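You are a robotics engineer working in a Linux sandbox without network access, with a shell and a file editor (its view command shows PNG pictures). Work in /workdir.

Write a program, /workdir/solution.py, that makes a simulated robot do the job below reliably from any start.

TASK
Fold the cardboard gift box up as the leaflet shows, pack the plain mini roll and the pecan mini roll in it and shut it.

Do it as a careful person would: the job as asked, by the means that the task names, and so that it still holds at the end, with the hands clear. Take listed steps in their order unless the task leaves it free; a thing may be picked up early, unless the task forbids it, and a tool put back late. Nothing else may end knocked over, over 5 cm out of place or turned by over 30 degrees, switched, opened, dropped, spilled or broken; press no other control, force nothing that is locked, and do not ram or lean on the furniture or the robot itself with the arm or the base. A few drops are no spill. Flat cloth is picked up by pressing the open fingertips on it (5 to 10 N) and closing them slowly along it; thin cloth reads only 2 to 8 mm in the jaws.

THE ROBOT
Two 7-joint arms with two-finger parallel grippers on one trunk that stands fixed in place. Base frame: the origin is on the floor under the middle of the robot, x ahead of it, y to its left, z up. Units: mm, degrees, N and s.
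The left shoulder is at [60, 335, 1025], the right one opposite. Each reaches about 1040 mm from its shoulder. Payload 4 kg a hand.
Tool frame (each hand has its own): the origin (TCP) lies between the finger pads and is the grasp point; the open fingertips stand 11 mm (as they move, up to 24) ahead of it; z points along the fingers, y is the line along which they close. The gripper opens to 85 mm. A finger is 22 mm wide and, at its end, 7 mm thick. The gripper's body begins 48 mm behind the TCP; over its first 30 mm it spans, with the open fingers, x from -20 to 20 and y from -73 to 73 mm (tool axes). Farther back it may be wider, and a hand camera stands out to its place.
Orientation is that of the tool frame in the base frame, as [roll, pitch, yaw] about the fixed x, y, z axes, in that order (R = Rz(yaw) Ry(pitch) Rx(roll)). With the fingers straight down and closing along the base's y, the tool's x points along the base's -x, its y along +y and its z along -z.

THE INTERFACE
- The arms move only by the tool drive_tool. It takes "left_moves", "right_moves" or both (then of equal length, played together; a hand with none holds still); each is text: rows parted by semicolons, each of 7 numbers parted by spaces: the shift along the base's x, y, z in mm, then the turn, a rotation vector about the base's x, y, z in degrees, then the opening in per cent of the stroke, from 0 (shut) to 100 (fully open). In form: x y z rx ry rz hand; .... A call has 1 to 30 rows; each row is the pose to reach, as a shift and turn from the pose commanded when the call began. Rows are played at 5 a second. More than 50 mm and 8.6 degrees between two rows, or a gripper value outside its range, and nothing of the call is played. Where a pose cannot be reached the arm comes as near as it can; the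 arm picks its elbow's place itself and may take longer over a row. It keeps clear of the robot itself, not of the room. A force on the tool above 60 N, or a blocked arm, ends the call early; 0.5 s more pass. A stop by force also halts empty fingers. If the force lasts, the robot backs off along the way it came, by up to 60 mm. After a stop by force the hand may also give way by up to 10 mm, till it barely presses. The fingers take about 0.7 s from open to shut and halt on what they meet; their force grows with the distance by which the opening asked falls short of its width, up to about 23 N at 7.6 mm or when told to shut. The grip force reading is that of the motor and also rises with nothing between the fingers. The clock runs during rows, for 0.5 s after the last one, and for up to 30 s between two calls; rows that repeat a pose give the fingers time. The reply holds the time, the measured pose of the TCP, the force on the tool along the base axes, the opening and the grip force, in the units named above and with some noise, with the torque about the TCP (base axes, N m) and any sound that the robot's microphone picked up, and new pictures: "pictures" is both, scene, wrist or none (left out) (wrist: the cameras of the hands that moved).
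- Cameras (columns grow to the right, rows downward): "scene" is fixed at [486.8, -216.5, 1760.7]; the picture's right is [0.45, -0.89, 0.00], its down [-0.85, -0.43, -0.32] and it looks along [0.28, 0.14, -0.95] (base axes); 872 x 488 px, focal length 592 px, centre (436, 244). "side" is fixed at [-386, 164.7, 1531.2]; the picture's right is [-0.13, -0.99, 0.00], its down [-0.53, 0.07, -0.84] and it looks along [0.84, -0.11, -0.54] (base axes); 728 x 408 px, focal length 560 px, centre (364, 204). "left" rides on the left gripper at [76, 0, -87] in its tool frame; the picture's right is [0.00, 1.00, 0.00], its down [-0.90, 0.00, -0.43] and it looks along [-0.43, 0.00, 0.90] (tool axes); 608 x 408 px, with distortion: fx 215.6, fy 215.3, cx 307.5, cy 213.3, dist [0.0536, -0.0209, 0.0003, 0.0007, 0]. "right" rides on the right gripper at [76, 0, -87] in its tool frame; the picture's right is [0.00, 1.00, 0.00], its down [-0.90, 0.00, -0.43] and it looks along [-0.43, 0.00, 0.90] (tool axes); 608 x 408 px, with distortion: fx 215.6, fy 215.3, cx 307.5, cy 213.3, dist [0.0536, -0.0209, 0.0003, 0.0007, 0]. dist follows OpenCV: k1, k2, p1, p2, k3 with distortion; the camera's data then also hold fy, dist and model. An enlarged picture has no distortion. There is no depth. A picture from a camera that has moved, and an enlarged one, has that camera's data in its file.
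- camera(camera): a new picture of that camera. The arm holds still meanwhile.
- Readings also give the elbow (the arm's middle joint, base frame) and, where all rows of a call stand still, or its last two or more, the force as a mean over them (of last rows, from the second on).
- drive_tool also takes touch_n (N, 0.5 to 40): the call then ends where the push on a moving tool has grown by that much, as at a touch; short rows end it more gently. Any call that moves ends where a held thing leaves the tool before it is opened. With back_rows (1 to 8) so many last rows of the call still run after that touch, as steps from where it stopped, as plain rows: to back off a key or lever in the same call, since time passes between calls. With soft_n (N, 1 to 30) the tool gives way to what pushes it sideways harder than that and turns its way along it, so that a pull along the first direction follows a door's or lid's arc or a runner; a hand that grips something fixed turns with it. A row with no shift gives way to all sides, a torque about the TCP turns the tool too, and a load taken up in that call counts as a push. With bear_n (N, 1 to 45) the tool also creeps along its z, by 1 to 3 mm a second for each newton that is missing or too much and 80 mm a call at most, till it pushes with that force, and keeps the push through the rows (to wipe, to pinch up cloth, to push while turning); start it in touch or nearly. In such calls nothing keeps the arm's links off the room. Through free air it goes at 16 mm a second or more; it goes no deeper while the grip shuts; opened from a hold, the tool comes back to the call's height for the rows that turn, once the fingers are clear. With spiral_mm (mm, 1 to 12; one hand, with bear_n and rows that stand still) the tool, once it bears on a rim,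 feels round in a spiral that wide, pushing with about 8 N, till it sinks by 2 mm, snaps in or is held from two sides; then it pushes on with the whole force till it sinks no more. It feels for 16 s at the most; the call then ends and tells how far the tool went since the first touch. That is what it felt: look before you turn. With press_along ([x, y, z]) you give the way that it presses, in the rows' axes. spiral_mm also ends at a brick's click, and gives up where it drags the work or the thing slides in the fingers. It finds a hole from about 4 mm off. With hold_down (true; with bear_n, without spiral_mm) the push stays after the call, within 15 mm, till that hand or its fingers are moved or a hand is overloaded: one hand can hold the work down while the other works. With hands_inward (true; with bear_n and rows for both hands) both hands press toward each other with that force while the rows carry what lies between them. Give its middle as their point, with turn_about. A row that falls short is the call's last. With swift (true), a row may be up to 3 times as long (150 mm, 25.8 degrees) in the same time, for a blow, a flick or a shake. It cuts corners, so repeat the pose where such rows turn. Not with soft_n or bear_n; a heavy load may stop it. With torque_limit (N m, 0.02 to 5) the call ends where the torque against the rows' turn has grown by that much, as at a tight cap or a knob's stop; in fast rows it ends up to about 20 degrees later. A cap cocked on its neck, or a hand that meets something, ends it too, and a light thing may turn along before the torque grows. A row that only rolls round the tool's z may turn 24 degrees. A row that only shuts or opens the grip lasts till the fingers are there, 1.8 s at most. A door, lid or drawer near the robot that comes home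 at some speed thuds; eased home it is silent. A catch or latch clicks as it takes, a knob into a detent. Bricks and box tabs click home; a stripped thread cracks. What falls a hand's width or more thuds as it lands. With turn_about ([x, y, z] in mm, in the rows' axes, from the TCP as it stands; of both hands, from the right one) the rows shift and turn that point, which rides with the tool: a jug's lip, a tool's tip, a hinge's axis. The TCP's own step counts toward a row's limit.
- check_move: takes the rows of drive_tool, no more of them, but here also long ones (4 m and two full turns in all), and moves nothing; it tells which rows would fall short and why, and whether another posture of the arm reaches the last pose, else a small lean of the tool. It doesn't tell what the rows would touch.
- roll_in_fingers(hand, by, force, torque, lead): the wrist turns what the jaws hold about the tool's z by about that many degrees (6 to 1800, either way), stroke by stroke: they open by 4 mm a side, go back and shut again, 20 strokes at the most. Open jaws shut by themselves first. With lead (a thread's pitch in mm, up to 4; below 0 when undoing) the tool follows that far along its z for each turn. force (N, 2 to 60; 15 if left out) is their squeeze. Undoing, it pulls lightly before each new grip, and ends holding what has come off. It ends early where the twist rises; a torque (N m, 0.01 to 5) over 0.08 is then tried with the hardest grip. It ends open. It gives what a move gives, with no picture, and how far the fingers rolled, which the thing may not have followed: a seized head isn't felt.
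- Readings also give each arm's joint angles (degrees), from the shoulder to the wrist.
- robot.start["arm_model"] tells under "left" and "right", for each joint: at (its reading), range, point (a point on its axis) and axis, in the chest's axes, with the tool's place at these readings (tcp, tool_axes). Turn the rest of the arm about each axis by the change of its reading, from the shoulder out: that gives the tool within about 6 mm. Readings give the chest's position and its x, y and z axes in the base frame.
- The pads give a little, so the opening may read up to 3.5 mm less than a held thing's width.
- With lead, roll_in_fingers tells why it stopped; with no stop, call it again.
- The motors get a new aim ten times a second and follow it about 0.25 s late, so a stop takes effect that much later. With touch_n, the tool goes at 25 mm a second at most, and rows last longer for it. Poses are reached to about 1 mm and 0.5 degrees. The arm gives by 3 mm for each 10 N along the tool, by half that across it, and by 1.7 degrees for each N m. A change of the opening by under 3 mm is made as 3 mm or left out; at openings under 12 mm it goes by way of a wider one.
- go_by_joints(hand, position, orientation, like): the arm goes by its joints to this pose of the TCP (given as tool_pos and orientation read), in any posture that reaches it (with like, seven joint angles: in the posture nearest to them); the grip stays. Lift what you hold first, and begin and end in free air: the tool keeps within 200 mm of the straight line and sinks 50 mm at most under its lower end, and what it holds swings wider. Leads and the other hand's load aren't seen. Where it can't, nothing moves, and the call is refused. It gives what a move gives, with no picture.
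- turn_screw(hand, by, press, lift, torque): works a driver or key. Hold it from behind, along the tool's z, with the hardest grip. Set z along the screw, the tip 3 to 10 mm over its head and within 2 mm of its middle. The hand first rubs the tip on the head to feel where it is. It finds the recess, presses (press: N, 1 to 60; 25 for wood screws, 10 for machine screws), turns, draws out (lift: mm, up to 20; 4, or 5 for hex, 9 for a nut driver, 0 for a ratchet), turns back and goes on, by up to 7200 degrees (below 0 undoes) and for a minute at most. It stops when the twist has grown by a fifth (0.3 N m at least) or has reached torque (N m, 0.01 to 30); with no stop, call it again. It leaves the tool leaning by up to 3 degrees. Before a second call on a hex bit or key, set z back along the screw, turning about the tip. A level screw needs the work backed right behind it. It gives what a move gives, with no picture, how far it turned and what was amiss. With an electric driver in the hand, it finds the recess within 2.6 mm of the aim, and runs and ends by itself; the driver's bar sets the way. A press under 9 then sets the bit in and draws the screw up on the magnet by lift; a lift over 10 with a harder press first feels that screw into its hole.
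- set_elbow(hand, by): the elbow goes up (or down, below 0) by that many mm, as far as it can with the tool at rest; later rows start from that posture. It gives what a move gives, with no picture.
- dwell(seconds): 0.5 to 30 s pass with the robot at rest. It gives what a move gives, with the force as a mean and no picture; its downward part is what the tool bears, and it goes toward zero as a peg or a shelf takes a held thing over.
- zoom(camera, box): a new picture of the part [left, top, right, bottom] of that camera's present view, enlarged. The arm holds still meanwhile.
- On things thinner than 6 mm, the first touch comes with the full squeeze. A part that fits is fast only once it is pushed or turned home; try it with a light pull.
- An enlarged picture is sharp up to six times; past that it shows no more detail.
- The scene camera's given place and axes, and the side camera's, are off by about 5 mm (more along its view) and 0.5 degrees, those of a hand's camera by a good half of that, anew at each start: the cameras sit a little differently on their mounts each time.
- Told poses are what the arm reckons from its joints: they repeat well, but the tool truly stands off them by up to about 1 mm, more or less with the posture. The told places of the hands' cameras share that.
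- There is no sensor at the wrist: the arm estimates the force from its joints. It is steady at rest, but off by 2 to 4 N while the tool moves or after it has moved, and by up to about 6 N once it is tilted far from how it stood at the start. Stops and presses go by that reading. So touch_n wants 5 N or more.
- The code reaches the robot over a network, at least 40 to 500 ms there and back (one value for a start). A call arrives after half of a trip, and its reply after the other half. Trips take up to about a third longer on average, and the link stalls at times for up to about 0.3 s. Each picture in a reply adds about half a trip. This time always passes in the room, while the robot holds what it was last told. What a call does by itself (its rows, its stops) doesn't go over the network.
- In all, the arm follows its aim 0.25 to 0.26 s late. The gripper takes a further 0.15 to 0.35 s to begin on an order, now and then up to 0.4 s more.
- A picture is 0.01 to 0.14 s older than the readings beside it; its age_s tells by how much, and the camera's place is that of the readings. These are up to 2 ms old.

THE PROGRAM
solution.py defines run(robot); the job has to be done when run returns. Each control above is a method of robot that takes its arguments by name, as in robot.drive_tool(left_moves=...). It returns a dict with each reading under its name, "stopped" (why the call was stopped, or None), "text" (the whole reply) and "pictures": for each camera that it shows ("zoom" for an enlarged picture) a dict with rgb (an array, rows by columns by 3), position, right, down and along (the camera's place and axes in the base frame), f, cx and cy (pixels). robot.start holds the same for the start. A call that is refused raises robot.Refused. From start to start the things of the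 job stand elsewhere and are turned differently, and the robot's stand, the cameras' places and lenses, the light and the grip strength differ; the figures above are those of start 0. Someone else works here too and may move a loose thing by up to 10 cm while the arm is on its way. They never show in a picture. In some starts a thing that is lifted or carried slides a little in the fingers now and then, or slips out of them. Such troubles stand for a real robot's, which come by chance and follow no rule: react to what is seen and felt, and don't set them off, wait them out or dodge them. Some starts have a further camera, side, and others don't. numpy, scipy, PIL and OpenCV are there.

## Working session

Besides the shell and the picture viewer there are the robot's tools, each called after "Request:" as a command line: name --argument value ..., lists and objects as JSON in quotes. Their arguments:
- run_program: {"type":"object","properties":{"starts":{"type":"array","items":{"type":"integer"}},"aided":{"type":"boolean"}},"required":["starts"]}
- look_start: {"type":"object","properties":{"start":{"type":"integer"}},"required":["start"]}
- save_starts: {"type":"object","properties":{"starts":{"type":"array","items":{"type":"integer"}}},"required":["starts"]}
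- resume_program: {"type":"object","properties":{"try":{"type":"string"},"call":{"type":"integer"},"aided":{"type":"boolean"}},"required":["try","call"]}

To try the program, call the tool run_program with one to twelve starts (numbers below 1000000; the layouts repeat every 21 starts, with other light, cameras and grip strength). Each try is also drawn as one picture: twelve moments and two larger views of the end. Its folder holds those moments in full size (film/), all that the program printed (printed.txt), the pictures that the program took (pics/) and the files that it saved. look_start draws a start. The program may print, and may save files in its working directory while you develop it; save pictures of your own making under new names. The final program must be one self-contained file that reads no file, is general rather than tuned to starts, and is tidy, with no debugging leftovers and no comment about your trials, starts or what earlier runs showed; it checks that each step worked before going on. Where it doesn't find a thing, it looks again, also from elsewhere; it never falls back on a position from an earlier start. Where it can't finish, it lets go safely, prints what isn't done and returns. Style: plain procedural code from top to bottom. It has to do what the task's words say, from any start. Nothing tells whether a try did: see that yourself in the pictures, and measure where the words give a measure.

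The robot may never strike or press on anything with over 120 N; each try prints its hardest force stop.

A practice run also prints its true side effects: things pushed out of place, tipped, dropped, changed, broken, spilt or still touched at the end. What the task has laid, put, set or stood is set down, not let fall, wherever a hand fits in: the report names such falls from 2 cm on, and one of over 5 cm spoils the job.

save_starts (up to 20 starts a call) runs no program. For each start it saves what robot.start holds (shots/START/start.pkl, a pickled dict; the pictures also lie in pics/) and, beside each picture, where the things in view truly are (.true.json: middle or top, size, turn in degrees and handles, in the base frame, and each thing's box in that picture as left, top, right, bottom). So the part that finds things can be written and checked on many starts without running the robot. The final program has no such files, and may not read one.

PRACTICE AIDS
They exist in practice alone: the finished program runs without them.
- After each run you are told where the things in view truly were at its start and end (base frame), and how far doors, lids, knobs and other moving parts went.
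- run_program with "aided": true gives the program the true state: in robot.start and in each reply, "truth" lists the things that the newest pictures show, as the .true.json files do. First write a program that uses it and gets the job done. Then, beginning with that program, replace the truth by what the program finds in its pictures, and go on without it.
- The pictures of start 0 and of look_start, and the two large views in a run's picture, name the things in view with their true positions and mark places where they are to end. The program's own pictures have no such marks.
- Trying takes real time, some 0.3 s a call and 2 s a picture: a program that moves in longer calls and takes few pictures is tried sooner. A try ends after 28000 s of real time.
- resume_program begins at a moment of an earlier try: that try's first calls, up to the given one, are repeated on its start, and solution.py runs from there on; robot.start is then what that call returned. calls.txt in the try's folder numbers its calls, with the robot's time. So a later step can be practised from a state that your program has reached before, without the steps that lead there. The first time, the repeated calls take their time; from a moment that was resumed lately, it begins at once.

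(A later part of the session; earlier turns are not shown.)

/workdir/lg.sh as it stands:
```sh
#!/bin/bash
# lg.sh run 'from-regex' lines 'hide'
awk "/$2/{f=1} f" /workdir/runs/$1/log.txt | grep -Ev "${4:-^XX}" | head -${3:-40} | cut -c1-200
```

```bash
cd /workdir && cat lib/g_rolls.py lib/h_main.py lib/x_dev.py
```

```text
# ---------------------------------------------------------------- packing

def roll_grasp(grasp, opening):
    """The hand's pose on a roll, leaning across it and along it, as deep as the lower finger allows at an opening."""
    cross, along, spin = grasp
    short = max(-9, ((opening / 2 + 7) * abs(np.sin(np.radians(cross))) - 18.5) / np.cos(np.radians(cross)))
    return (turn(X, cross) @ shift(-along / 8, 0, short + PAD / 2 * abs(np.sin(np.radians(along))))
            @ turn(Y, along) @ aim((0, 0, tip(opening)), -Z, Y) @ turn(Z, spin))


def way_in(grasp):
    """The opening with which the fingers come down on a roll, and the way (roll frame) from which they come."""
    return np.interp(abs(grasp[0]), (10, 30), (58, 50)), turn(X, grasp[0])[:3, 2]


def best_grasp(name, roll, crosses, alongs):
    """The cost, the hand and the grasp with which a roll is best picked up."""
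    blocks = [block for block in obstacles() if block is not state["blocks"].get(name)]
    grasps = list(itertools.product(crosses, alongs, (0, 180)))
    runs = np.array([[shift(*(way_in(grasp)[1] * far)) @ roll_grasp(grasp, 37) for far in (0, 50)] for grasp in grasps])
    costs = np.array([strain(hand, roll @ runs, 50, blocks, reach=731) for hand in HANDS])
    side, k = np.unravel_index(np.argmin(costs + abs(np.array(grasps)) @ (1 / 8, 1 / 30, 0)), costs.shape)
    return costs[side, k], HANDS[side], grasps[k]


def squeeze(hand):
    """The grip force, as a mean of a few readings."""
    return np.mean([call("dwell", seconds=0.5)[hand + "_grip_force"] for _ in range(3)])


def pick_up(name, roll, hand, grasp):
    """Take a roll no harder than it takes to hold it, and raise it a little. Tells where the hand took it."""
    wide, way = way_in(grasp)
    before = shift(*(way * 50)) @ roll_grasp(grasp, wide)
    park(OTHER[hand])
    travel(hand, shift(z=25) @ roll @ before, wide)
    state["busy"].add(hand)
    roll = check_roll(name, roll, hand)
    move(hand, roll @ before)
    move(hand, roll @ roll_grasp(grasp, wide), step=12)
    for opening in (38.3, 37.3, 36.3, 35.3, 34.3):
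        move(hand, roll @ roll_grasp(grasp, opening), opening=46)
        grip(hand, opening)
        q = squeeze(hand)
        print('   grip %.1f'%opening, width(hand), q, force(hand))
        if q > 0.9:
            break
    nudge(hand, 10 * Z, step=4)
    q = squeeze(hand); print('   lifted', q)
    if q < 0.55:
        grip(hand, wide)
        raise Trouble("the fingers did not get the %s roll" % name)
    del state["blocks"][name]
    state["loads"][hand] = np.linalg.inv(roll_grasp(grasp, 37))
    return roll @ roll_grasp(grasp, 37)


def set_down(name, hand, pose, loose, opening, way):
    """Lower a roll to where the hand is to leave it, and draw the fingers off."""
    q = squeeze(hand); print('   carried', q)
    if q < 0.45:
        del state["loads"][hand]
        raise Trouble("the %s roll slipped out" % name)
    move(hand, shift(z=8) @ pose, step=20)
    move(hand, pose, step=4)
    print('   down', width(hand), force(hand))
    move(hand, *[loose] * 3, opening=opening)
    del state["loads"][hand]
    nudge(hand, 55 * way, step=15)


def bring_nearer(name, roll):
    """Move a roll that is too far off to be taken from above to a nearer place on the table."""
    cost, hand, grasp = best_grasp(name, roll, np.arange(-42.5, 43, 2.5), range(-45, 46, 5))
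    held, (wide, way_out) = roll_grasp(grasp, 37), way_in(grasp)
    if cost >= IMPOSSIBLE:
        raise Trouble("the %s roll is out of reach" % name)
    places = np.mgrid[-300:301:30, -300:301:30, -40:41:20].reshape(3, -1).T
    goals = shift(z=19) @ flat_pose(*(places + (*roll[:2, 3], yaw_of(roll))).T)
    room = np.minimum(look_up("free", carry(goals, ROLL_CORE)), look_up("inside", carry(goals, ROLL_CORE))).min(-1)
    costs = np.linalg.norm(places / (200, 200, 60), axis=1) + shortfall((room - 30) / 40)
    blocks = [block for block in obstacles() if block is not state["blocks"].get(name)]
    best = (IMPOSSIBLE, None)
    for k in np.argsort(costs):
        if costs[k] > best[0] - 0.3:
            break
        way = np.array(between(roll, goals[k], 25)) @ shift(z=10)
        cost = costs[k] + strain(hand, np.r_[way[len(way) // 2:], [goals[k]]] @ held, 50, blocks, reach=731)
        cost += shortfall((min(block_gap(carry(way, ROLL_CORE), block, 21) for block in blocks) - 10) / 20)
        if cost < best[0]:
            later, _, again = best_grasp(name, goals[k], [0], (-15, 0, 15))
            best = min(best, (cost + later + abs(again[1]) / 30, goals[k]), key=lambda entry: entry[0])
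    if best[1] is None:
        raise Trouble("there is no nearer place for the %s roll" % name)
    print('NEARER', hand, roll[:2,3], yaw_of(roll), '->', best[0], best[1][:2,3], yaw_of(best[1]), grasp)
    pick_up(name, roll, hand, grasp)
    pose = best[1] @ held
    move(hand, shift(z=max(10, (state["aim"][hand] - pose)[2, 3])) @ pose, step=14, swing=4)
    set_down(name, hand, pose, best[1] @ roll_grasp(grasp, 46), 46, best[1][:3, :3] @ way_out)
    note_roll(name, best[1])


def pack_roll(name):
    """Lay a roll in the carton: at the back or, if the other one lies there, at the front."""
    for _ in range(3):
        roll = find_roll(name)
        if name in state["packed"]:
            return
        cost, hand, grasp = best_grasp(name, roll, (0, -10, 10), range(-30, 31, 15))
        if cost < 4:
            break
        bring_nearer(name, roll)
    else:
        raise Trouble("the %s roll does not come within reach" % name)
    print('DIRECT', hand, cost, grasp)
    place = -18 if any(other[1, 3] > 5 for other in state["packed"].values()) else 35
    ways = [[[(shift(0, y, z) @ turn(Z, spin) @ roll_grasp(grasp, 37), 42)
              for y, z in ((-25, 95), (place, 95), (place, CARD + 20))]] for spin in (0, 180)]
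    (before, over, down), = [[pose for pose, _ in stroke] for stroke in arrange(ways, hands=[hand])["way"]]
    origin = pick_up(name, roll, hand, grasp)
    try:
        nudge(hand, 58 * Z, step=15)
        travel(hand, state["box"] @ before)
        glance(hand)
    except Trouble:
        travel(hand, shift(z=68) @ origin)
        set_down(name, hand, origin, origin, 50, Z)
        raise
    work(hand, over, step=20)
    set_down(name, hand, *[state["box"] @ down] * 2, 43, Z)


# ---------------------------------------------------------------- the job

def steps_left():
    """What the carton, as it was last seen, still needs, in the leaflet's order: words, a function, its arguments."""
    steps = [(fold(side + " side") > 70, "raise the %s side" % side, raise_side, side) for side in SIDES]
    steps += [(fold("%s %s ear" % (side, end)) > 65, "turn in the %s %s ear" % (side, end), fold_ear, side, end)
              for end in ("front", "back") for side in SIDES]
    steps += [(fold("front wall") > 12, "raise the front wall", start_strip, "front wall"),
              (fold("inner wall") > 30, "bend the inner wall", crease_end, "front wall", 20, 20),
              (locked(state["folds"]), "lock the front wall", lock_front),
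              (fold("back wall") > 12, "raise the back wall", start_strip, "back wall")]
    steps += [(fold(side + " wing") > (70 if fold("flap") > 40 else 90), "fold in the %s wing" % side, fold_wing, side) for side in SIDES]
    steps += [(fold("flap") > 40, "fold in the flap", crease_end, "back wall", 22, 35)]
    steps += [(name in state["packed"], "pack the %s roll" % name, pack_roll, name) for name in BANDS]
    steps += [(min(map(fold, LID)) > 72 and fold("back wall") + fold("lid") > 168, "shut the lid", shut_lid)]
    return [step for done, *step in steps if not done]


def back_off():
    """After a step has gone wrong, open the fingers where they stand and draw them back."""
    for hand in sorted(state["busy"], key=lambda hand: hand == state["holder"]):
        state["aim"][hand] = measured(hand)
        with suppress(Trouble):
            if hand != state["holder"]:
                grip(hand, min(STROKE, width(hand) + 12))
            state["loads"].pop(hand, None)
            nudge(hand, -30 * state["aim"][hand][:3, 2], step=10)


def begin(robot):
    state.clear()
    state.update(robot=robot, reply=dict(robot.start), clicks=0, busy=set(), holder=None, loads={},
                 lenses={}, whites={}, blocks=dict(MAST), folds={}, packed={})
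    state["aim"] = {hand: measured(hand) for hand in HANDS}
    state["opening"] = {hand: min(STROKE, width(hand)) for hand in HANDS}


def fold_and_pack():
    """Take the first step that is still needed and look at what came of it, until none is left."""
    attempts = Counter()
    while steps_left():
        words, step, *arguments = steps_left()[0]
        attempts[words] += 1
        if attempts[words] > 4:
            raise Trouble("the hands cannot " + words)
        try:
            step(*arguments)
        except Trouble as trouble:
            print("Could not %s: %s." % (words, trouble))
            back_off()
        inspect()


def run(robot):
    begin(robot)
    try:
        survey()
        fold_and_pack()
    except (Trouble, robot.Refused) as trouble:
        print("Giving up: %s. Not done: %s." % (trouble, "; ".join(step[0] for step in steps_left())))
        with suppress(robot.Refused):
            back_off()
    with suppress(Trouble, robot.Refused):
        let_go()


# ---------------------------------------------------------------- development aids
import builtins
np.set_printoptions(precision=1, suppress=True, linewidth=200)
LOG = open('log.txt', 'w')
def print(*a): builtins.print(*a, file=LOG, flush=True)
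SHORT = {'left side':'LS','right side':'RS','left front ear':'LFE','right front ear':'RFE','left back ear':'LBE','right back ear':'RBE','front wall':'FW','wall top':'WT','inner wall':'IW','back wall':'BW','lid':'LID','flap':'FL','left wing':'LW','right wing':'RW'}
def truth():
    return {t['name'].replace('cardboard gift box','').replace('lid ','').strip():t for t in state['reply'].get('truth') or []}
def tfolds():
    return {n:t['now'] for n,t in truth().items() if 'now' in t}
def tbox():
    T=truth(); M={'':(0,0),'back wall':(0,61.7),'front wall':(0,-61.6),'left side':(-84,0),'right side':(84,0)}
    A=[m for n,m in M.items() if n in T]; B=[T[n]['pivot' if n else 'centre'][:2] for n in M if n in T]
    A=np.array(A,float);B=np.array(B,float);A0=A-A.mean(0);B0=B-B.mean(0)
    a=np.degrees(np.arctan2((A0[:,0]*B0[:,1]-A0[:,1]*B0[:,0]).sum(),(A0*B0).sum())) if len(A)>2 else T['']['yaw']
    c=B.mean(0)-turn(Z,a)[:2,:2]@A.mean(0)
    return flat_pose(c[0],c[1],a)
def cheat():
    state['box']=tbox(); state['folds'].update(tfolds())
def say(tag,*hands):
    r=state['reply']; B=state['box']; T=truth(); out=[tag,'#%d'%state['calls']]
    for h in hands:
        m=measured(h)
        out.append('| %s%s e%s F%s w%.1f'%(h[0],carry(np.linalg.inv(B),m[:3,3]).round(),B[:3,:3].T@(m-state['aim'][h])[:3,3],B[:3,:3].T@force(h),width(h)))
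    if '' in T:
        t=T['']; out.append('| box%s y%d t%d'%(carry(np.linalg.inv(B),t['centre']).round(),(t['yaw']-yaw_of(B)+180)%360-180,t['tilt']))
    seen=state.setdefault('said',{})
    for n,a in tfolds().items():
        if abs(a-seen.get(n,0))>1.2: out.append('%s=%.0f'%(SHORT[n],a)); seen[n]=a
    print(*out)
_call=call
def call(control,**kw):
    r=_call(control,**kw); state['calls']+=1
    for l in r['text'].split('\n'):
        if l.startswith('heard') or 'out of reach' in l: print('   ',l[:200])
    if 'would meet' in r['text']:
        A,B=[balls(h,measured(h),width(h)) for h in HANDS]; D=np.linalg.norm(A[:,None]-B,axis=2)-RADII[:,None]-RADII
        print('    MEET',[(int(D.flat[k]),*map(int,np.unravel_index(k,D.shape))) for k in np.argsort(D,axis=None)[:4]],[round(posture(h,measured(h))[1][2]-r[h+'_elbow'][2]) for h in HANDS])
    if r.get('stopped'): print('    STOP',r['stopped'][:100])
    return r
_begin=begin
def begin(robot,calls=0):
    _begin(robot); state['calls']=calls; state['record']=True; state['tag']='start'
    state['opening']={h:min(85,width(h)) if width(h)>3.5 else 0 for h in HANDS}
def shot(*cams):
    for c in cams: call('camera',camera=c)

import pickle
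_as_view=as_view
def as_view(picture,camera):
    v=_as_view(picture,camera)
    if state.get('record'):
        r={k:x for k,x in state['reply'].items() if k not in('pictures','truth','text')}
        p={**picture,'rgb':cv2.imencode('.png',picture['rgb'])[1]}
        pickle.dump(dict(picture=p,camera=camera,reply=r,truth=truth(),box=state.get('box'),folds=dict(state['folds']),tag=state.get('tag'),lenses=dict(state['lenses']),loads=dict(state['loads'])),open('v%04d_%s.pkl'%(state['calls'],camera),'wb'))
    return v

def off(box):
    if '' not in truth(): return None
    t=tbox(); return np.r_[carry(np.linalg.inv(t),box[:3,3])[:2],wrapped(yaw_of(box)-yaw_of(t))]
def rolloff(name,r):
    t=truth().get(name+' mini roll')
    if not t: return None
    T=shift(z=t['centre'][2]-740)@flat_pose(*t['centre'][:2],t['yaw']); return np.r_[carry(np.linalg.inv(T),r[:3,3]),(yaw_of(r)-t['yaw']+90)%180-90,t['tilt']]
def tagged(name,after):
    f=globals()[name]
    def g(*a):
        state['tag']=name; r=f(*a); after(r,*a); return r
    globals()[name]=g
def keep():
    pickle.dump({k:v for k,v in state.items() if k not in('robot','reply')},open('s%04d.pkl'%state['calls'],'wb'))
def seen(r):
    tf=tfolds()
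    print('SEEN #%d'%state['calls'],place_of(state['box']).round(),off(state['box']),' '.join('%s %.0f/%.0f'%(SHORT[n],fold(n),tf.get(n,-99)) for n in SHORT if abs(fold(n)-tf.get(n,fold(n)))>4 or abs(fold(n)-state.setdefault('shown',{}).get(n,0))>6),
          *[(n,place_of(p).round()) for n,p in state['packed'].items()]); state['shown']=dict(state['folds']); keep()
    if steps_left(): print('==',steps_left()[0][0])
tagged('inspect',seen); tagged('survey',seen)
tagged('calibrate',lambda r:print('CAL',r,state['lenses']))
tagged('glance',lambda r,h:print('  glance',h[0],off(state['box'])))
tagged('find_roll',lambda r,n:print('  find',n,place_of(r).round(),r[2,3],rolloff(n,r)))
tagged('check_roll',lambda r,n,*a:print('  check',n,rolloff(n,r)))
_agreement=agreement
def agreement(*a):
    r=_agreement(*a)
    if r<.88: print('  agreement %.2f'%r,a[0]['camera'])
    return r
def resume(robot,run,calls):
    """carry on from a saved state of an earlier try"""
    begin(robot,calls); aim_,op=state['aim'],state['opening']
    state.update(pickle.load(open('/workdir/runs/%s/s%04d.pkl'%(run,calls),'rb'))); state.update(aim=aim_,opening=op)
```

```bash
cd /workdir && cat lib/c_room.py
```

```text
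# ---------------------------------------------------------------- pictures

def project(view, points):
    """Pixels and depths of points in a view."""
    local = (points - view["position"]) @ view["axes"].T
    depth = np.maximum(local[..., 2:], 1)
    return view["f"] * local[..., :2] / depth + view["centre"], depth[..., 0]


def hull(view, points):
    """The convex outline of points in a view."""
    return cv2.convexHull(np.clip(project(view, points)[0], -4000, 4000).astype(np.float32))[:, 0]


def sample(image, pixels):
    """An image's values at pixels given in rows and columns; 0 outside it."""
    if pixels.size == 0:
        return np.zeros(pixels.shape[:-1])
    return cv2.remap(image, np.clip(pixels, -9, 9999).astype(np.float32), None, cv2.INTER_LINEAR)


def painted(shape, *polygons):
    mask = np.zeros(shape[:2], np.uint8)
    for polygon in polygons:
        cv2.fillPoly(mask, [np.rint(np.asarray(polygon) * 16).astype(np.int32)], 1, shift=4)
    return mask


def covered(weights, *polygons):
    """The sum of an image's values inside polygons."""
    mask = painted(weights.shape, *polygons)
    return cv2.mean(weights, mask)[0] * cv2.countNonZero(mask)


def corrected(view, error):
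    """A view with its camera shifted (mm) and turned (degrees) along its own axes."""
    return {**view, "position": view["position"] + error[:3] @ view["axes"],
            "axes": cv2.Rodrigues(np.radians(error[3:]))[0] @ view["axes"]}


def hidden_by(hand, view):
    """The part of a view that an arm may hide."""
    mask = np.zeros(view["rgb"].shape[:2], np.uint8)
    centres = balls(hand, measured(hand), width(hand), np.array(state["reply"][hand + "_elbow"]))
    for pixel, depth, radius in zip(*project(view, centres[:7 if hand == view["camera"] else None]), RADII * 1.25 + 2):
        stretch = np.hypot(1, np.linalg.norm(pixel - view["centre"]) / view["f"])
        if depth > radius and stretch < 3:
            cv2.circle(mask, tuple(pixel.astype(int).tolist()), int(view["f"] * radius / depth * stretch), 1, -1)
    if hand == view["camera"]:
        light = view["rgb"].max(2)
        mask &= cv2.dilate((light < 0.55 * np.percentile(light, 70)).astype(np.uint8), np.ones((11, 11)))
    if hand in state["loads"]:
        mask |= painted(mask.shape, hull(view, carry(measured(hand) @ state["loads"][hand], SKIN * 1.3)))
    return mask


def as_view(picture, camera):
    """A picture without distortion, with its colours taken against the table's and the robot masked out."""
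    rgb, f, centre = picture["rgb"], picture["f"], np.array([picture["cx"], picture["cy"]])
    clear = np.ones(rgb.shape[:2], np.float32)
    if "dist" in picture:
        lens = np.array([[f, 0, centre[0]], [0, picture["fy"], centre[1]], [0, 0, 1]])
        plain = np.array([[f, 0, centre[0]], [0, f, centre[1]], [0, 0, 1]])
        rgb, clear = (cv2.undistort(image, lens, np.array(picture["dist"]), None, plain) for image in (rgb, clear))
    view = {"camera": camera, "f": f, "centre": centre, "position": np.array(picture["position"]),
            "axes": np.array([picture["right"], picture["down"], picture["along"]]),
            "rgb": cv2.GaussianBlur(rgb.astype(np.float32), (0, 0), 0.8)}
    view = corrected(view, state["lenses"].get(camera, np.zeros(6)))
    view["clear"] = clear * (1 - hidden_by("left", view)) * (1 - hidden_by("right", view))
    red, green, blue = view["rgb"].transpose(2, 0, 1) + 5
    tones = np.dstack([(blue - red) / (blue + red), np.log(red / green), np.log(blue / green)])
    table = tones[(tones[..., 0] > 0.02) & (blue > 45) & (view["clear"] > 0.99)]
    if len(table) > 4000 or camera not in state["whites"]:
        state["whites"][camera] = np.median(table, 0) if len(table) > 500 else np.float32([0.12, -0.14, 0.1])
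    tones -= state["whites"][camera]
    return {**view, "blue": tones[..., 0].copy(), "tint": tones[..., 1:]}


def look(camera):
    return as_view(call("camera", camera=camera)["pictures"][camera], camera)


def refine(score, start, steps, rounds=4):
    """Climb to the best score by ever finer steps."""
    best, moves = (score(start), np.array(start, float)), np.array(list(itertools.product((0, -1, 1), repeat=len(start))))
    for scale in 0.5 ** np.arange(rounds):
        for _ in range(20):
            step = max(((score(place), place) for place in best[1] + moves[1:] * steps * scale), key=lambda s: s[0])
            if step[0] <= best[0]:
                break
            best = step
    return best


# ---------------------------------------------------------------- the room
# Maps of the table's plane have a row for each x and a column for each y.

CELL = 5.0
MAP_CORNER = np.array([0.0, -1200.0])
MAP = np.dstack([*np.mgrid[0:1600:CELL, -1200:1000:CELL], np.full((320, 440), TABLE)])
LEAFLET = np.array([(x, y, z) for y in (-210, 210) for x, z in ((-97, 0), (0, 265), (97, 0))], float)
ROLL = np.array([125.0, 42.0, 38.0])
ROLL_CORE = np.array([(x, 0, 0) for x in (-42, 0, 42)], float)


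def cells(points):
    """Columns and rows of points on a map."""
    return ((points[..., :2] - MAP_CORNER) / CELL)[..., ::-1]


def look_up(name, points):
    """The values of one of the room's maps under points."""
    columns, rows = np.moveaxis(np.rint(cells(points)).astype(int), -1, 0)
    return state[name][np.clip(rows, 0, MAP.shape[0] - 1), np.clip(columns, 0, MAP.shape[1] - 1)]


def distance_to(mask):
    return CELL * np.minimum(cv2.distanceTransform((mask == 0).astype(np.uint8), cv2.DIST_L2, 5), sum(mask.shape))


def opened(mask, size):
    return cv2.morphologyEx(mask.astype(np.uint8), cv2.MORPH_OPEN, np.ones((size, size), np.uint8)) > 0


def from_above(view):
    """Where a view shows the table's plane, and how blue it is there."""
    pixels = project(view, MAP)[0]
    steep = view["position"][2] - TABLE > 0.42 * np.linalg.norm(MAP - view["position"], axis=2)
    return (sample(view["clear"], pixels) > 0.99) & steep, sample(view["blue"], pixels)


def onto_table(view, rays):
    """Where rays from a camera meet the table's plane."""
    drop = np.maximum(-rays[..., 2:], 0.05 * np.linalg.norm(rays, axis=-1, keepdims=True))
    return view["position"] + rays * (view["position"][2] - TABLE) / drop


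def shadow(view, corners):
    """The part of the map that something with these corners hides from a view."""
    return cv2.convexHull(cells(onto_table(view, corners - view["position"])).astype(np.float32))[:, 0]


def find_blank(bare, card):
    """The flat blank's pose, and how well its shape fits there (1 at best)."""
    best, size = (-np.inf, None), 121
    for yaw in range(0, 360, 4):
        shape = painted((size, size), *[carry(turn(Z, yaw), outline(name, {}))[:, 1::-1] / CELL + size // 2
                                        for name in PANELS]).astype(np.float32)
        rim = cv2.dilate(shape, np.ones((7, 7))) - shape
        score = (cv2.filter2D(card - 3 * bare, -1, shape, borderType=cv2.BORDER_CONSTANT)
                 + cv2.filter2D(bare - card, -1, 2 * rim, borderType=cv2.BORDER_CONSTANT)) / (shape + 2 * rim).sum()
        cell = np.unravel_index(score.argmax(), score.shape)
        best = max(best, (score[cell], flat_pose(*MAP[cell][:2], yaw)), key=lambda fit: fit[0])
    return best


def find_leaflet(views, bares, pales):
    """The place (x, y, yaw) of the standing leaflet whose outline best covers the pale part of the table in each view."""
    weights = [pale - 2.0 * bare for bare, pale in zip(bares, pales)]

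    def score(place):
        return sum(covered(weight, shadow(view, carry(flat_pose(*place), LEAFLET))) for view, weight in zip(views, weights))

    if "leaflet" in state:
        value, place = refine(score, state["leaflet"], (16, 16, 4), 2)
        return place if value > score(state["leaflet"]) + 150 else state["leaflet"]
    always = opened(sum(pales) * (sum(bares) == 0), 9)
    if not always.any():
        return None
    middle = MAP[np.unravel_index(distance_to(~always).argmax(), always.shape)][:2]
    starts = [(*(middle + (x, y)), yaw) for x in (-100, 0, 100) for y in (-100, 0, 100) for yaw in range(0, 180, 15)]
    return max((refine(score, start, (32, 32, 8)) for start in sorted(starts, key=score)[-3:]), key=lambda fit: fit[0])[1]


def map_things(views):
    """Note what stands on the table besides the carton, as far as some views show it."""
    seens, bares, pales = [], [], []
    for view in views:
        seen, blue = from_above(view)
        carton = painted(MAP.shape, *[shadow(view, carry(state["box"], outline(name, state["folds"]))) for name in PANELS])
        bares.append(opened(seen & (blue > -0.06), 3) & (state["inside"] > 0))
        seens.append(seen & (distance_to(carton) >= 18) | bares[-1])
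        pales.append(1.0 * (seens[-1] & (abs(blue + 0.22) < 0.12) & (state["inside"] > 15)))
    place = find_leaflet(views, bares, pales)
    if place is None:
        return False
    state["leaflet"], leaflet = place, flat_pose(*place)
    for half, top in ((97, 66), (73, 132), (49, 198), (25, 265)):
        state["blocks"]["leaflet", top] = (leaflet, np.array([-half, -210, 0]), np.array([half, 210, top]))
    under = painted(MAP.shape, *[cells(carry(state["box"], outline(name, state["folds"]))) for name in PANELS
                                 if outline(name, state["folds"])[:, 2].max() < 10])
    state["taken"] = np.where(np.any(seens, 0), ~np.any(bares, 0), state["taken"] & (distance_to(under) >= 18))
    state["free"] = distance_to(opened(state["taken"] & (state["inside"] > 15), 4) | (MAP[..., 0] < 120)
                                | painted(MAP.shape, cells(carry(leaflet, LEAFLET[[0, 2, 5, 3]]))))
    return True


def map_room(views):
    """Find the table, the walls, the blank and the leaflet."""
    seens, blues = zip(*map(from_above, views))
    bare = np.any([opened(seen & (blue > -0.06), 3) for seen, blue in zip(seens, blues)], 0)
    _, labels, stats, _ = cv2.connectedComponentsWithStats(cv2.dilate(bare.astype(np.uint8), np.ones((5, 5))))
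    bare &= stats[labels, cv2.CC_STAT_AREA] > 800
    card = np.any([seen & (abs(blue + 0.28) < 0.075) for seen, blue in zip(seens, blues)], 0) & ~bare
    fit, box = find_blank(bare.astype(np.float32), card.astype(np.float32))
    if fit < 0.5:
        return False
    rim = cv2.convexHull(MAP[bare][:, :2].astype(np.float32))[:, 0]
    table = painted(MAP.shape, cells(rim)) > 0
    state.update(box=box, inside=distance_to(~table) - distance_to(table), taken=table, blocks=dict(MAST))
    state.pop("leaflet", None)
    corners = np.c_[cv2.boxPoints(cv2.minAreaRect(rim)), [TABLE] * 4]
    for k, (first, second) in enumerate(zip(corners, np.roll(corners, 1, 0))):
        outward = unit(first + second - 2 * corners.mean(0))
        if all(outward @ (first - shoulder) > 120 for shoulder in SHOULDER.values()):
            state["blocks"]["wall", k] = (aim(first, outward, Z), np.array([-3000, -3000, 0]), np.full(3, 3000))
    return map_things(views)
```

```bash
cd /workdir && cat lib/d_sight.py
```

```text
# ---------------------------------------------------------------- looking closely

# The line of sight, in the tool frame, about which a hand's camera sees most past the fingers.
SIGHT = aim((76, 0, -87), (-0.22, 0, 1), Y)


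def look_at(point, distance, hands=HANDS, unlike=(), wide=None):
    """View a point with a hand's camera, held otherwise than for some earlier views and with its width one way."""
    options = []
    for hand, lean, spin in itertools.product(hands, (0, 15, 30, 45), range(0, 360, 30)):
        pose = (shift(*point) @ turn(np.cross(Z, SHOULDER[hand] - point), lean) @ turn(Z, spin)
                @ aim((0, 0, distance), -Z, Y) @ np.linalg.inv(SIGHT))
        cost = strain(hand, [pose], STROKE, obstacles()) + lean / 25
        cost += np.linalg.norm((pose - state["aim"][hand])[:3, 3]) / 600
        cost += 0 if wide is None else 1.5 * (1 - abs(pose[:3, 1] @ wide))
        cost += sum(4 * max(0, 0.3 + view["axes"][0] @ pose[:3, 1]) for view in unlike)
        options.append((cost, hand, pose))
    for _, hand, pose in sorted(options, key=lambda option: option[0])[:4]:
        try:
            travel(hand, pose, STROKE)
            return look(hand)
        except Trouble:
            continue
    raise Trouble("no camera gets a view of the work")


def hulls(view, box, folds):
    """The outline of each panel in a view."""
    return [hull(view, carry(box @ panel_pose(name, folds), [(x, y, z) for x, y in PANELS[name][3] for z in (0, CARD)]))
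            for name in PANELS]


def evidence(view):
    """For each pixel: up to 1 where it shows card in front of open table, and down to -1 where it shows the table."""
    if "evidence" not in view:
        rows, columns = np.indices(view["clear"].shape)
        spots = onto_table(view, np.dstack([*((np.dstack([columns, rows]) - view["centre"]) / view["f"]).transpose(2, 0, 1),
                                            np.ones(rows.shape)]) @ view["axes"])
        ground = (look_up("inside", spots) > 8) & (look_up("free", spots) > 12)
        ground &= painted(ground.shape, hull(view, carry(flat_pose(*state["leaflet"]), LEAFLET * 1.1))) == 0
        card = np.clip((-0.13 - view["blue"]) / 0.06, -1, 1) * (view["clear"] > 0.99)
        view["evidence"] = np.where(card < 0, card, card * (view["blue"] > -0.45) * ground).astype(np.float32)
    return view["evidence"]


def grain(view):
    """About how many millimetres of the table a pixel spans."""
    return (view["position"][2] - TABLE) / view["f"]


def overlap(views, box, folds):
    """How much card less how much table, in square centimetres, the carton's silhouette covers in some views."""
    return sum(covered(evidence(view), *hulls(view, box, folds)) * (grain(view) / 10) ** 2 for view in views)


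NEIGHBOURS = np.mgrid[-1:2, -1:2, -1:2].reshape(3, -1).T


def displaced(views, box):
    """Whether some views are explained clearly better by a carton that stands a little aside."""
    scores = [overlap(views, flat_pose(*place), state["folds"]) for place in place_of(box) + NEIGHBOURS * (12, 12, 4)]
    return max(scores) > overlap(views, box, state["folds"]) + 5


def seek_carton(views):
    """The pose, some way round the last one, in which the carton's silhouette best covers the card in some views."""
    def score(place):
        return overlap(views, flat_pose(*place), state["folds"])

    starts = place_of(state["box"]) + np.mgrid[-120:121:40, -120:121:40, -40:41:20].reshape(3, -1).T
    return flat_pose(*max((refine(score, start, (16, 16, 6)) for start in sorted(starts, key=score)[-2:]),
                          key=lambda fit: fit[0])[1])


def merit(views, box, folds):
    """How well some views are explained by a carton, less how far its folds are from those expected."""
    return overlap(views, box, folds) - sum(abs(angle - fold(name)) for name, angle in folds.items()) / 40


def scan_folds(views, box):
    """The folds that best explain some views, trying each group of free panels at all angles."""
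    groups = [("back wall", "lid"), ("flap",), ("left wing",), ("right wing",), ("front wall", "inner wall")]
    tray = [("wall top", "inner wall")] + [(name,) for name in TRAY if "side" in name or "ear" in name]
    folds = state["folds"]
    for group in groups + tray:
        if group in tray and locked(folds):
            break
        options = [{**folds, **dict(zip(group, angles))} for angles in itertools.product(range(0, 101, 10), repeat=len(group))]
        best = max(options, key=lambda option: merit(views, box, option))
        if merit(views, box, best) > merit(views, box, folds) + 1.5:
            folds = best
    return folds


def beyond(polygon, pixels):
    """How far pixels lie outside a convex outline."""
    sides = np.roll(polygon, -1, 0) - polygon
    normals = sides[:, ::-1] * (1, -1) / (np.linalg.norm(sides, axis=1, keepdims=True) + 1e-9)
    return (pixels @ normals.T - (polygon * normals).sum(1)).max(1)


def edge_points(name):
    """Points along a panel's edges on both its faces, and the way each edge runs."""
    corners, points, runs = np.array(PANELS[name][3], float), [], []
    for first, second in zip(corners, np.roll(corners, 1, 0)):
        count = max(1, int(np.linalg.norm(second - first) / 5))
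        for part, z in itertools.product((np.arange(count) + 0.5) / count, (0, CARD)):
            points.append((*(first + part * (second - first)), z))
            runs.append((*unit(second - first), 0))
    return np.array(points), np.array(runs)


EDGES = {name: edge_points(name) for name in PANELS}
EDGE_OWNERS = np.concatenate([[k] * len(EDGES[name][0]) for k, name in enumerate(PANELS)])


def edges_at(box, folds, onward=0):
    return np.concatenate([carry(box @ panel_pose(name, folds), points + onward * runs)
                           for name, (points, runs) in EDGES.items()])


def silhouette(view, box, folds):
    """The edge points on the carton's silhouette in a view: their numbers, pixels and outward normals."""
    (pixels, depths), ahead = project(view, edges_at(box, folds)), project(view, edges_at(box, folds, 1))[0]
    outlines = hulls(view, box, folds)
    normals = (ahead - pixels)[:, ::-1] * (1, -1) / (np.linalg.norm(ahead - pixels, axis=1, keepdims=True) + 1e-9)
    middles = np.array([polygon.mean(0) for polygon in outlines])[EDGE_OWNERS]
    normals *= np.sign(((pixels - middles) * normals).sum(1, keepdims=True))
    clearance = np.min([beyond(polygon, pixels + gap * normals) - gap for polygon in outlines for gap in (1, 4)], 0)
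    chosen = np.flatnonzero((clearance > -0.4) & (depths > 40) & (sample(view["clear"], pixels[None])[0] > 0.99))
    return chosen, pixels[chosen], normals[chosen]


def match_edges(view, box, folds, reach):
    """The silhouette's points near which card meets table: their numbers, that pixel, and their normals."""
    chosen, pixels, normals = silhouette(view, box, folds)
    if not len(chosen):
        return chosen, pixels, normals
    offsets = np.arange(-reach - 3, reach + 3.1, 0.5)
    lines = pixels[:, None] + offsets[:, None] * normals[:, None]
    blue, clear = sample(view["blue"], lines), sample(view["clear"], lines) > 0.99
    level = np.clip(np.percentile(blue, 20), -0.45, -0.2) / 2
    table, card = (np.cumsum(clear & side, 1) for side in (blue > level, blue <= level))
    steps = (table[:, 12:] - table[:, 6:-6] == 6) & (card[:, 6:-6] - card[:, :-12] == 6)
    nearest = np.where(steps, abs(offsets[6:-6]), np.inf).argmin(1)
    found, good = pixels + (offsets[6:-6][nearest, None] + 0.25) * normals, steps.any(1)
    return chosen[good], found[good], normals[good]


def agreement(view, box, folds):
    """The share of the silhouette that a view bears out, of the part about which it tells anything."""
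    _, pixels, normals = silhouette(view, box, folds)
    gap = max(3.5, 3 / grain(view))
    inner, outer = sample(evidence(view), np.array([pixels - gap * normals, pixels + gap * normals]))
    right, wrong = (outer < -0.5) & (inner > 0), (inner < -0.5) | (outer > 0.5)
    return right.sum() / (right.sum() + wrong.sum() + 3)


def fit_carton(views, box, folds, doubts, slack=20, cameras=()):
    """Fit the carton's silhouette to views: its pose, the folds that are in doubt by so many degrees, and the
    errors of some cameras."""
    start = np.r_[place_of(box), [folds.get(name, 0) for name in doubts], [0] * 6 * len(cameras)]
    spread = np.r_[slack, slack, slack / 3, list(doubts.values()), [3, 3, 4, 0.35, 0.35, 0.35] * len(cameras)]

    def unpack(values):
        errors = dict(zip(cameras, values[3 + len(doubts):].reshape(-1, 6)))
        return (flat_pose(*values[:3]), {**folds, **dict(zip(doubts, values[3:]))},
                [corrected(view, errors[view["camera"]]) for view in views] if cameras else views, errors)

    def misses(values, matches):
        box, folds, views, _ = unpack(values)
        points = edges_at(box, folds)
        return np.concatenate([((project(view, points[chosen])[0] - found) * normals).sum(1)
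                               for view, (chosen, found, normals) in zip(views, matches)])

    values = start
    for reach in (14, 10, 7, 5, 4, 3):
        now = unpack(values)
        matches = [match_edges(view, *now[:2], reach) for view in now[2]]
        for _ in range(2):
            errors = misses(values, matches)
            slopes = np.column_stack([(misses(values + step, matches) - errors) * 100 for step in np.eye(len(start)) / 100])
            weighted = slopes.T / (1 + (4 * errors / reach) ** 2) / 9
            values = values - np.linalg.solve(weighted @ slopes + np.diag(spread ** -2.0),
                                              weighted @ errors + (values - start) / spread ** 2)
    return unpack(values)


def doubts(folds, degrees):
    """How far each fold may be off; those of a locked tray, and those not yet made, hardly at all."""
    return {name: degrees if abs(folds.get(name, 0)) > 8 and not (locked(folds) and name in TRAY) else 1
            for name in PANELS if name != "base"}


def recognise(scene, close):
    """Work out from two views how the carton stands and is folded. Tells whether they bear that out."""
    views, boxes, fits = [scene, close], [state["box"]], []
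    if displaced(views, state["box"]):
        boxes += list(seek_carton(views) @ np.array([shift(y=y) for y in (0, -30, 30)]))
    for box in boxes:
        box = fit_carton([close], box, state["folds"], doubts(state["folds"], 4), slack=4)[0]
        folds = scan_folds(views, box)
        fits.append(fit_carton([close], box, folds, doubts(folds, 8))[:2])
    box, folds = max(fits, key=lambda fit: merit(views, *fit))
    sure = agreement(close, box, folds) > 0.8
    state.update(box=box, folds=folds if sure else state["folds"])
    return sure


# ---------------------------------------------------------------- finding the rolls
# A roll's frame lies at its middle, with x along it.

# Each roll's paper band: its tint and half its width.
BANDS = {"plain": ((0.25, -0.29), 16), "pecan": ((0.0, -0.62), 14)}
BOARD = 8.0
SKIN_X, SKIN_ANGLE = (part.ravel() for part in np.meshgrid(np.arange(-61, 62, 2), np.radians(np.arange(0, 360, 10))))
SKIN_NORMALS = np.c_[0 * SKIN_X, np.cos(SKIN_ANGLE), np.sin(SKIN_ANGLE)]
SKIN = SKIN_NORMALS * ROLL / 2 + np.outer(SKIN_X, X)


def roll_marks(view, name):
    """For each pixel, from -1 to 1: how like a roll's band (with its white print) it is, and how like its cake.

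    The cake's pale underside, which has the colour of the board, counts a little.
    """
    if name not in view:
        like = {kind: np.clip((0.22 - np.linalg.norm(view["tint"] - tint, axis=2)) / 0.08, -1, 1)
                for kind, (tint, _) in BANDS.items()}
        band = np.maximum(like[name], np.minimum(like["plain"], 0))
        cake = np.interp(view["tint"] @ (1, -1), (0.6, 0.82, 1.2, 1.5), (-1, 0.3, 0.3, 1))
        view[name] = [(mark * (view["clear"] > 0.99)).astype(np.float32) for mark in (band, cake)]
    return view[name]


def roll_match(view, name, roll):
    """How well a roll's band and its cake, each 1 at best, are seen where a pose puts them."""
    points = carry(roll, SKIN)
    rays = view["position"] - points
    facing = np.maximum((SKIN_NORMALS @ roll[:3, :3].T * rays).sum(1) / np.linalg.norm(rays, axis=1), 0)
    pixels, banded = project(view, points)[0][None], abs(SKIN_X) < BANDS[name][1]
    return np.array([np.average(sample(mark, pixels)[0], weights=facing * part + 1e-9)
                     for mark, part in zip(roll_marks(view, name), (banded, ~banded))])


def fit_roll(view, name, roll, height):
    """The pose, near a given one and so high over the table, that best fits a roll in a view."""
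    def posed(place):
        return shift(z=height + ROLL[2] / 2) @ flat_pose(*place)

    return posed(refine(lambda place: roll_match(view, name, posed(place)).sum(), place_of(roll), (4, 4, 4))[1])


def spot_roll(view, name):
    """The pose of a roll that a view shows anywhere on the table, or None."""
    band, cake = (cv2.blur(sample(mark, project(view, MAP + ROLL[2] * Z)[0]), (3, 3)) for mark in roll_marks(view, name))
    spots = MAP[(band > 0) & (distance_to(cake > 0.2) < 30) & (state["inside"] > 0)][:1500]
    if not len(spots):
        return None
    poses = np.concatenate([flat_pose(*spots[:, :2].T, yaw) for yaw in range(0, 180, 10)])
    middle, *ends = (sample(mark, cells(carry(poses, [(x, y, 0) for x in places for y in (-9, 0, 9)]))).mean(1)
                     for mark, places in ((band, (-6, 6)), (cake, (-50, -38, -26)), (cake, (26, 38, 50))))
    roll = fit_roll(view, name, poses[np.argmax(middle + np.min(ends, 0) + np.mean(ends, 0))], BOARD)
    beside = carry(roll, [(x, y, -ROLL[2] / 2) for x in range(-50, 51, 10) for y in (-27, 27)])
    if in_tray(roll):
        roll = fit_roll(view, name, roll, CARD)
    elif np.mean(sample(view["blue"], project(view, beside)[0][None]) < -0.2) < 0.75:
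        roll = fit_roll(view, name, roll, 0)
    around = carry(roll, [(x, y, 0) for x in (-75, -50, -25, 0, 25, 50, 75) for y in ((-12, 12) if abs(x) > 60 else (-32, 32))])
    alone = np.mean(sample(evidence(view), project(view, around)[0][None]) < -0.5) > 0.4
    return roll if (roll_match(view, name, roll) > (0.35, -0.1 if alone or in_tray(roll) else 0.3)).all() else None


def in_tray(roll):
    """Whether a roll lies with both its ends inside the carton's walls."""
    ends = carry(np.linalg.inv(state["box"]) @ roll, [(-ROLL[0] / 2, 0, 0), (ROLL[0] / 2, 0, 0)])
    return bool((abs(ends[:, :2]) < (84, 50)).all())


def note_roll(name, roll):
    """Remember where a roll lies: in the carton, or where the hands and the carton have to keep off it."""
    state["blocks"].pop(name, None)
    state["packed"].pop(name, None)
    if in_tray(roll):
        state["packed"][name] = np.linalg.inv(state["box"]) @ roll
    else:
        state["blocks"][name] = (roll, -ROLL / 2, ROLL / 2)
        corners = carry(roll, ROLL / 2 * [(-1, -1, 0), (-1, 1, 0), (1, 1, 0), (1, -1, 0)])
        state["free"] = np.minimum(state["free"], distance_to(painted(MAP.shape, cells(corners))))


def map_rolls(views):
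    """Note each roll as the first of some views that shows it has it."""
    for name in BANDS:
        for view in views:
            roll = spot_roll(view, name)
            if roll is not None:
                note_roll(name, roll)
                break


# ---------------------------------------------------------------- keeping track

def table_views():
    """Views of the table, one after another: from the fixed cameras, and then from the hands."""
    let_go()
    for camera in sorted(set(state["robot"].start["pictures"]) - set(HANDS)):
        yield look(camera)
    for x, y in itertools.product((500, 800), (-150, 200, -500)):
        with suppress(Trouble):
            yield look_at(np.array([x, y, TABLE]), 450)


def calibrate():
    """Learn from views of the flat blank how the cameras really sit. Tells whether the views agree."""
    views = []
    for hand in HANDS:
        own = []
        for distance in (340, 250, 180):
            with suppress(Trouble):
                own.append(look_at(carry(state["box"], (0, 45, 0)), distance, [hand], own))
        park(hand)
        views += own
    state["box"] = seek_carton(views)
    box, _, views, errors = fit_carton([*views, look("scene")], state["box"], {}, {}, cameras=(*HANDS, "scene"))
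    if min(agreement(view, box, {}) for view in views) < 0.75:
        return False
    state.update(box=box, lenses=errors)
    return True


def survey():
    """Map the room, and set the cameras right."""
    map_room([as_view(picture, camera) for camera, picture in state["robot"].start["pictures"].items()])
    for _ in range(3):
        views = []
        for view in table_views():
            views.append(view)
            if map_room(views):
                map_rolls(views)
                if calibrate():
                    return
                break
    raise Trouble("the flat blank is not to be found")


def inspect():
    """With the hands off it, find out how the carton stands and is folded, and where the other things are."""
    closes = []
    for _ in range(4):
        let_go()
        scene = look("scene")
        box = seek_carton([scene]) if displaced([scene], state["box"]) else state["box"]
        rim = rim_points(state["folds"], 30)
        closes.append(look_at(carry(box, (rim.min(0) + rim.max(0)) / 2), 300, unlike=closes[-1:], wide=box[:3, 1]))
        if recognise(scene, closes[-1]):
            map_things([scene])
            map_rolls([closes[-1], scene] if locked(state["folds"]) else [scene])
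            return
    raise Trouble("the carton is not to be recognised")


def glance(hand):
    """Correct the carton's pose by a hand's camera, and make sure that it has not been moved."""
    views = [look(hand), look("scene")]
    box = fit_carton(views[:1], state["box"], state["folds"], doubts(state["folds"], 3), slack=4)[0]
    if displaced(views, box):
        raise Trouble("the carton is not where it was")
    state["box"] = box


def find_roll(name):
    """Look for a roll from afar and then from close by."""
    for view in table_views():
        roll = spot_roll(view, name)
        if roll is not None:
            roll = spot_roll(look_at(roll[:3, 3], 230), name)
        if roll is not None:
            note_roll(name, roll)
            return roll
    raise Trouble("the %s roll is not to be found" % name)


def check_roll(name, roll, hand):
    """A roll's pose as the hand over it sees it, if it has not been moved."""
    view = look(hand)
    seen = fit_roll(view, name, roll, roll[2, 3] - TABLE - ROLL[2] / 2)
    if (roll_match(view, name, seen) < (0.3, -0.1)).any() or np.linalg.norm(place_of(np.linalg.inv(roll) @ seen)) > 14:
        raise Trouble("the %s roll is not where it was" % name)
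    return seen
```

```bash
cd /workdir && ./lg.sh 088_start27 '== pack' 90 'stroke|glance'; cat src/e42.py
```

```text
== pack the plain roll
  find plain [ 892. -191.   85.] 767.0 [-0.   0.5  0.   0.   0. ]
NEARER right [ 892.5 -191. ] 85.0 -> 0.8272491846289919 [ 742.5 -191. ] 65.0 (np.float64(-25.0), -5, 0)
  check plain [-0.5 -0.   0.   0.   0. ]
   grip 38.3 38.9 1.1666666666666667 [-1.6 -1.7  2.7]
   lifted 1.1666666666666667
   carried 1.6666666666666667
    STOP stopped in row 2 (right hand): the held thing left the tool; the commanded pose is now the measured 
   down 38.5 [-1.  -0.1  4.2]
  find plain [ 743. -191.   66.] 759.0 [-0.4  0.9  0.   0.5  0. ]
DIRECT right 8.876760740995522e-05 (0, 0, 0)
PLAN 0.0 [0. 0.] right [474.  23.] -59 
  check plain [ 0.   0.   0.  -0.5  0. ]
   grip 38.3 38.9 1.2333333333333332 [0.1 1.  0.4]
   lifted 1.0666666666666667
    STOP stopped in row 1 (right hand): the held thing left the tool; the commanded pose is now the measured 
   carried 0.6333333333333333
   down 39.2 [-1.7 -0.2  6.6]
SEEN #623 [474.  23. -59.] [-0.9 -0.   0.2] WT 86/94 IW 90/86 BW 31/36 LID 7/-0 ('plain', array([  2.,  36., 180.]))
== pack the pecan roll
  find pecan [907. -32.  84.] 767.0 [ 0.5  0.   0.  -0.5  0. ]
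NEARER right [907.  -31.5] 84.5 -> 1.0883688732305297 [ 727.  -121.5] 104.5 (np.float64(-30.0), -25, 0)
  check pecan [-1.  -0.1  0.  -0.5  0. ]
   grip 38.3 35.9 2.466666666666667 [-0.9 -1.5  2.2]
   lifted 2.6999999999999997
   carried 2.7999999999999994
   down 35.9 [-1.5 -1.3  3. ]
  find pecan [ 728. -119.  104.] 759.0 [1.2 0.7 0.  0.5 0. ]
DIRECT right 0.08182899976335384 (0, 0, 0)
PLAN 0.0 [0. 0.] right [474.  23.] -59 
  check pecan [-0.4  0.6  0.  -1.5  0. ]
   grip 38.3 38.5 1.6333333333333335 [-1.7  0.8  1. ]
   lifted 1.1333333333333335
    STOP stopped in row 7 (right hand): the held thing left the tool; the commanded pose is now the measured 
Giving up: row 1 steps farther than a row can; nothing moved. Not done: pack the pecan roll; shut the lid.


_run=run
def troll(n,h='scene'):
    call('camera',camera=h); t=truth().get(n+' mini roll')
    return (None,None) if not t else (shift(z=t['centre'][2]-740)@flat_pose(*t['centre'][:2],t['yaw']),t['tilt'])
def gf(h): return round(state['reply'][h+'_grip_force'],1)
def rolltest(robot):
    begin(robot); map_room([as_view(p,c) for c,p in robot.start['pictures'].items()]); state['record']=False
    park('left'); park('right')
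    for n in BANDS:
        R,_=troll(n)
        if R is None: print('unseen',n); continue
        cost,h,g=best_grasp(n,R,np.arange(-30,31,5),range(-45,46,15)); print(n,h,round(cost,1),g)
        if cost>=10: continue
        wide,way=way_in(g); park(OTHER[h]); out=[]
        def at(deep): return R@shift(*(-deep*way*(g[0]==0)))@roll_grasp(g,38)
        travel(h,shift(z=25)@R@shift(*(50*way))@roll_grasp(g,wide),wide)
        for k in range(6):
            deep=(7,0)[k%2]; move(h,shift(*(R[:3,:3]@way*45))@at(0),opening=wide); move(h,at(deep),step=12); grip(h,46); grip(h,38.3); a="%.1f/%.1f"%(width(h),squeeze(h))
            nudge(h,12*Z,step=4); f1=gf(h); nudge(h,30*Z,step=15); top=state['aim'][h]; d=unit((SHOULDER[h]-top[:3,3])*(1,1,0))
            for j in range(3): move(h,shift(*(120*d))@top,top,step=25)
            f2=round(squeeze(h),1); T,tilt=troll(n,h)
            out.append('%d:%s %.1f %.1f %s t%s'%(deep,a,f1,f2,None if T is None else carry(np.linalg.inv(shift(z=42)@R),T[:3,3]).round().tolist(),tilt))
            if f2>.4: move(h,at(deep),step=8)
            grip(h,46); move(h,shift(*(R[:3,:3]@way*55))@at(0),opening=46); R2,tilt=troll(n,h)
            if R2 is None or tilt>20 or np.linalg.norm((R2-R)[:3,3])>15: print('  lost',R2 is not None and R2[:3,3],tilt); R=None; break
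            R=R2 if abs(wrapped(yaw_of(R2)-yaw_of(R)))<90 else R2@HALF_TURN
        print('  carry',' | '.join(out))
        if R is not None:
            grip(h,wide); move(h,at(7*(n=='pecan')),step=12); out=[]
            for w in (39,38.2,37.4,36.6,35.8):
                row=[]
                for k in range(5):
                    move(h,state['aim'][h],opening=w+(7.5 if k%2 else 3.6)); r=move(h,state['aim'][h],opening=w); call('dwell',seconds=.5); row.append('%.1f/%.1f%s'%(width(h),gf(h),'!'*bool(r['stopped'])))
                print('  ',w,*row)
            grip(h,50); nudge(h,60*Z)
        park(h)
def run(robot):
    state['reply']=robot.start; c=np.array(truth()['']['centre'][:2])
    lay=lambda *p:np.linalg.norm(c-p)<5
    if lay(582,95) or lay(453,-201) or lay(402,-216): return rolltest(robot)
    if lay(614,179) or lay(583,-18):
        real=press_on
        def fake(h,p,n):
            if n==28 and p[2,3]>60 and not state.get('sprung'): state['sprung']=1; raise Trouble('test')
            real(h,p,n)
        globals()['press_on']=fake
    _run(robot)
```

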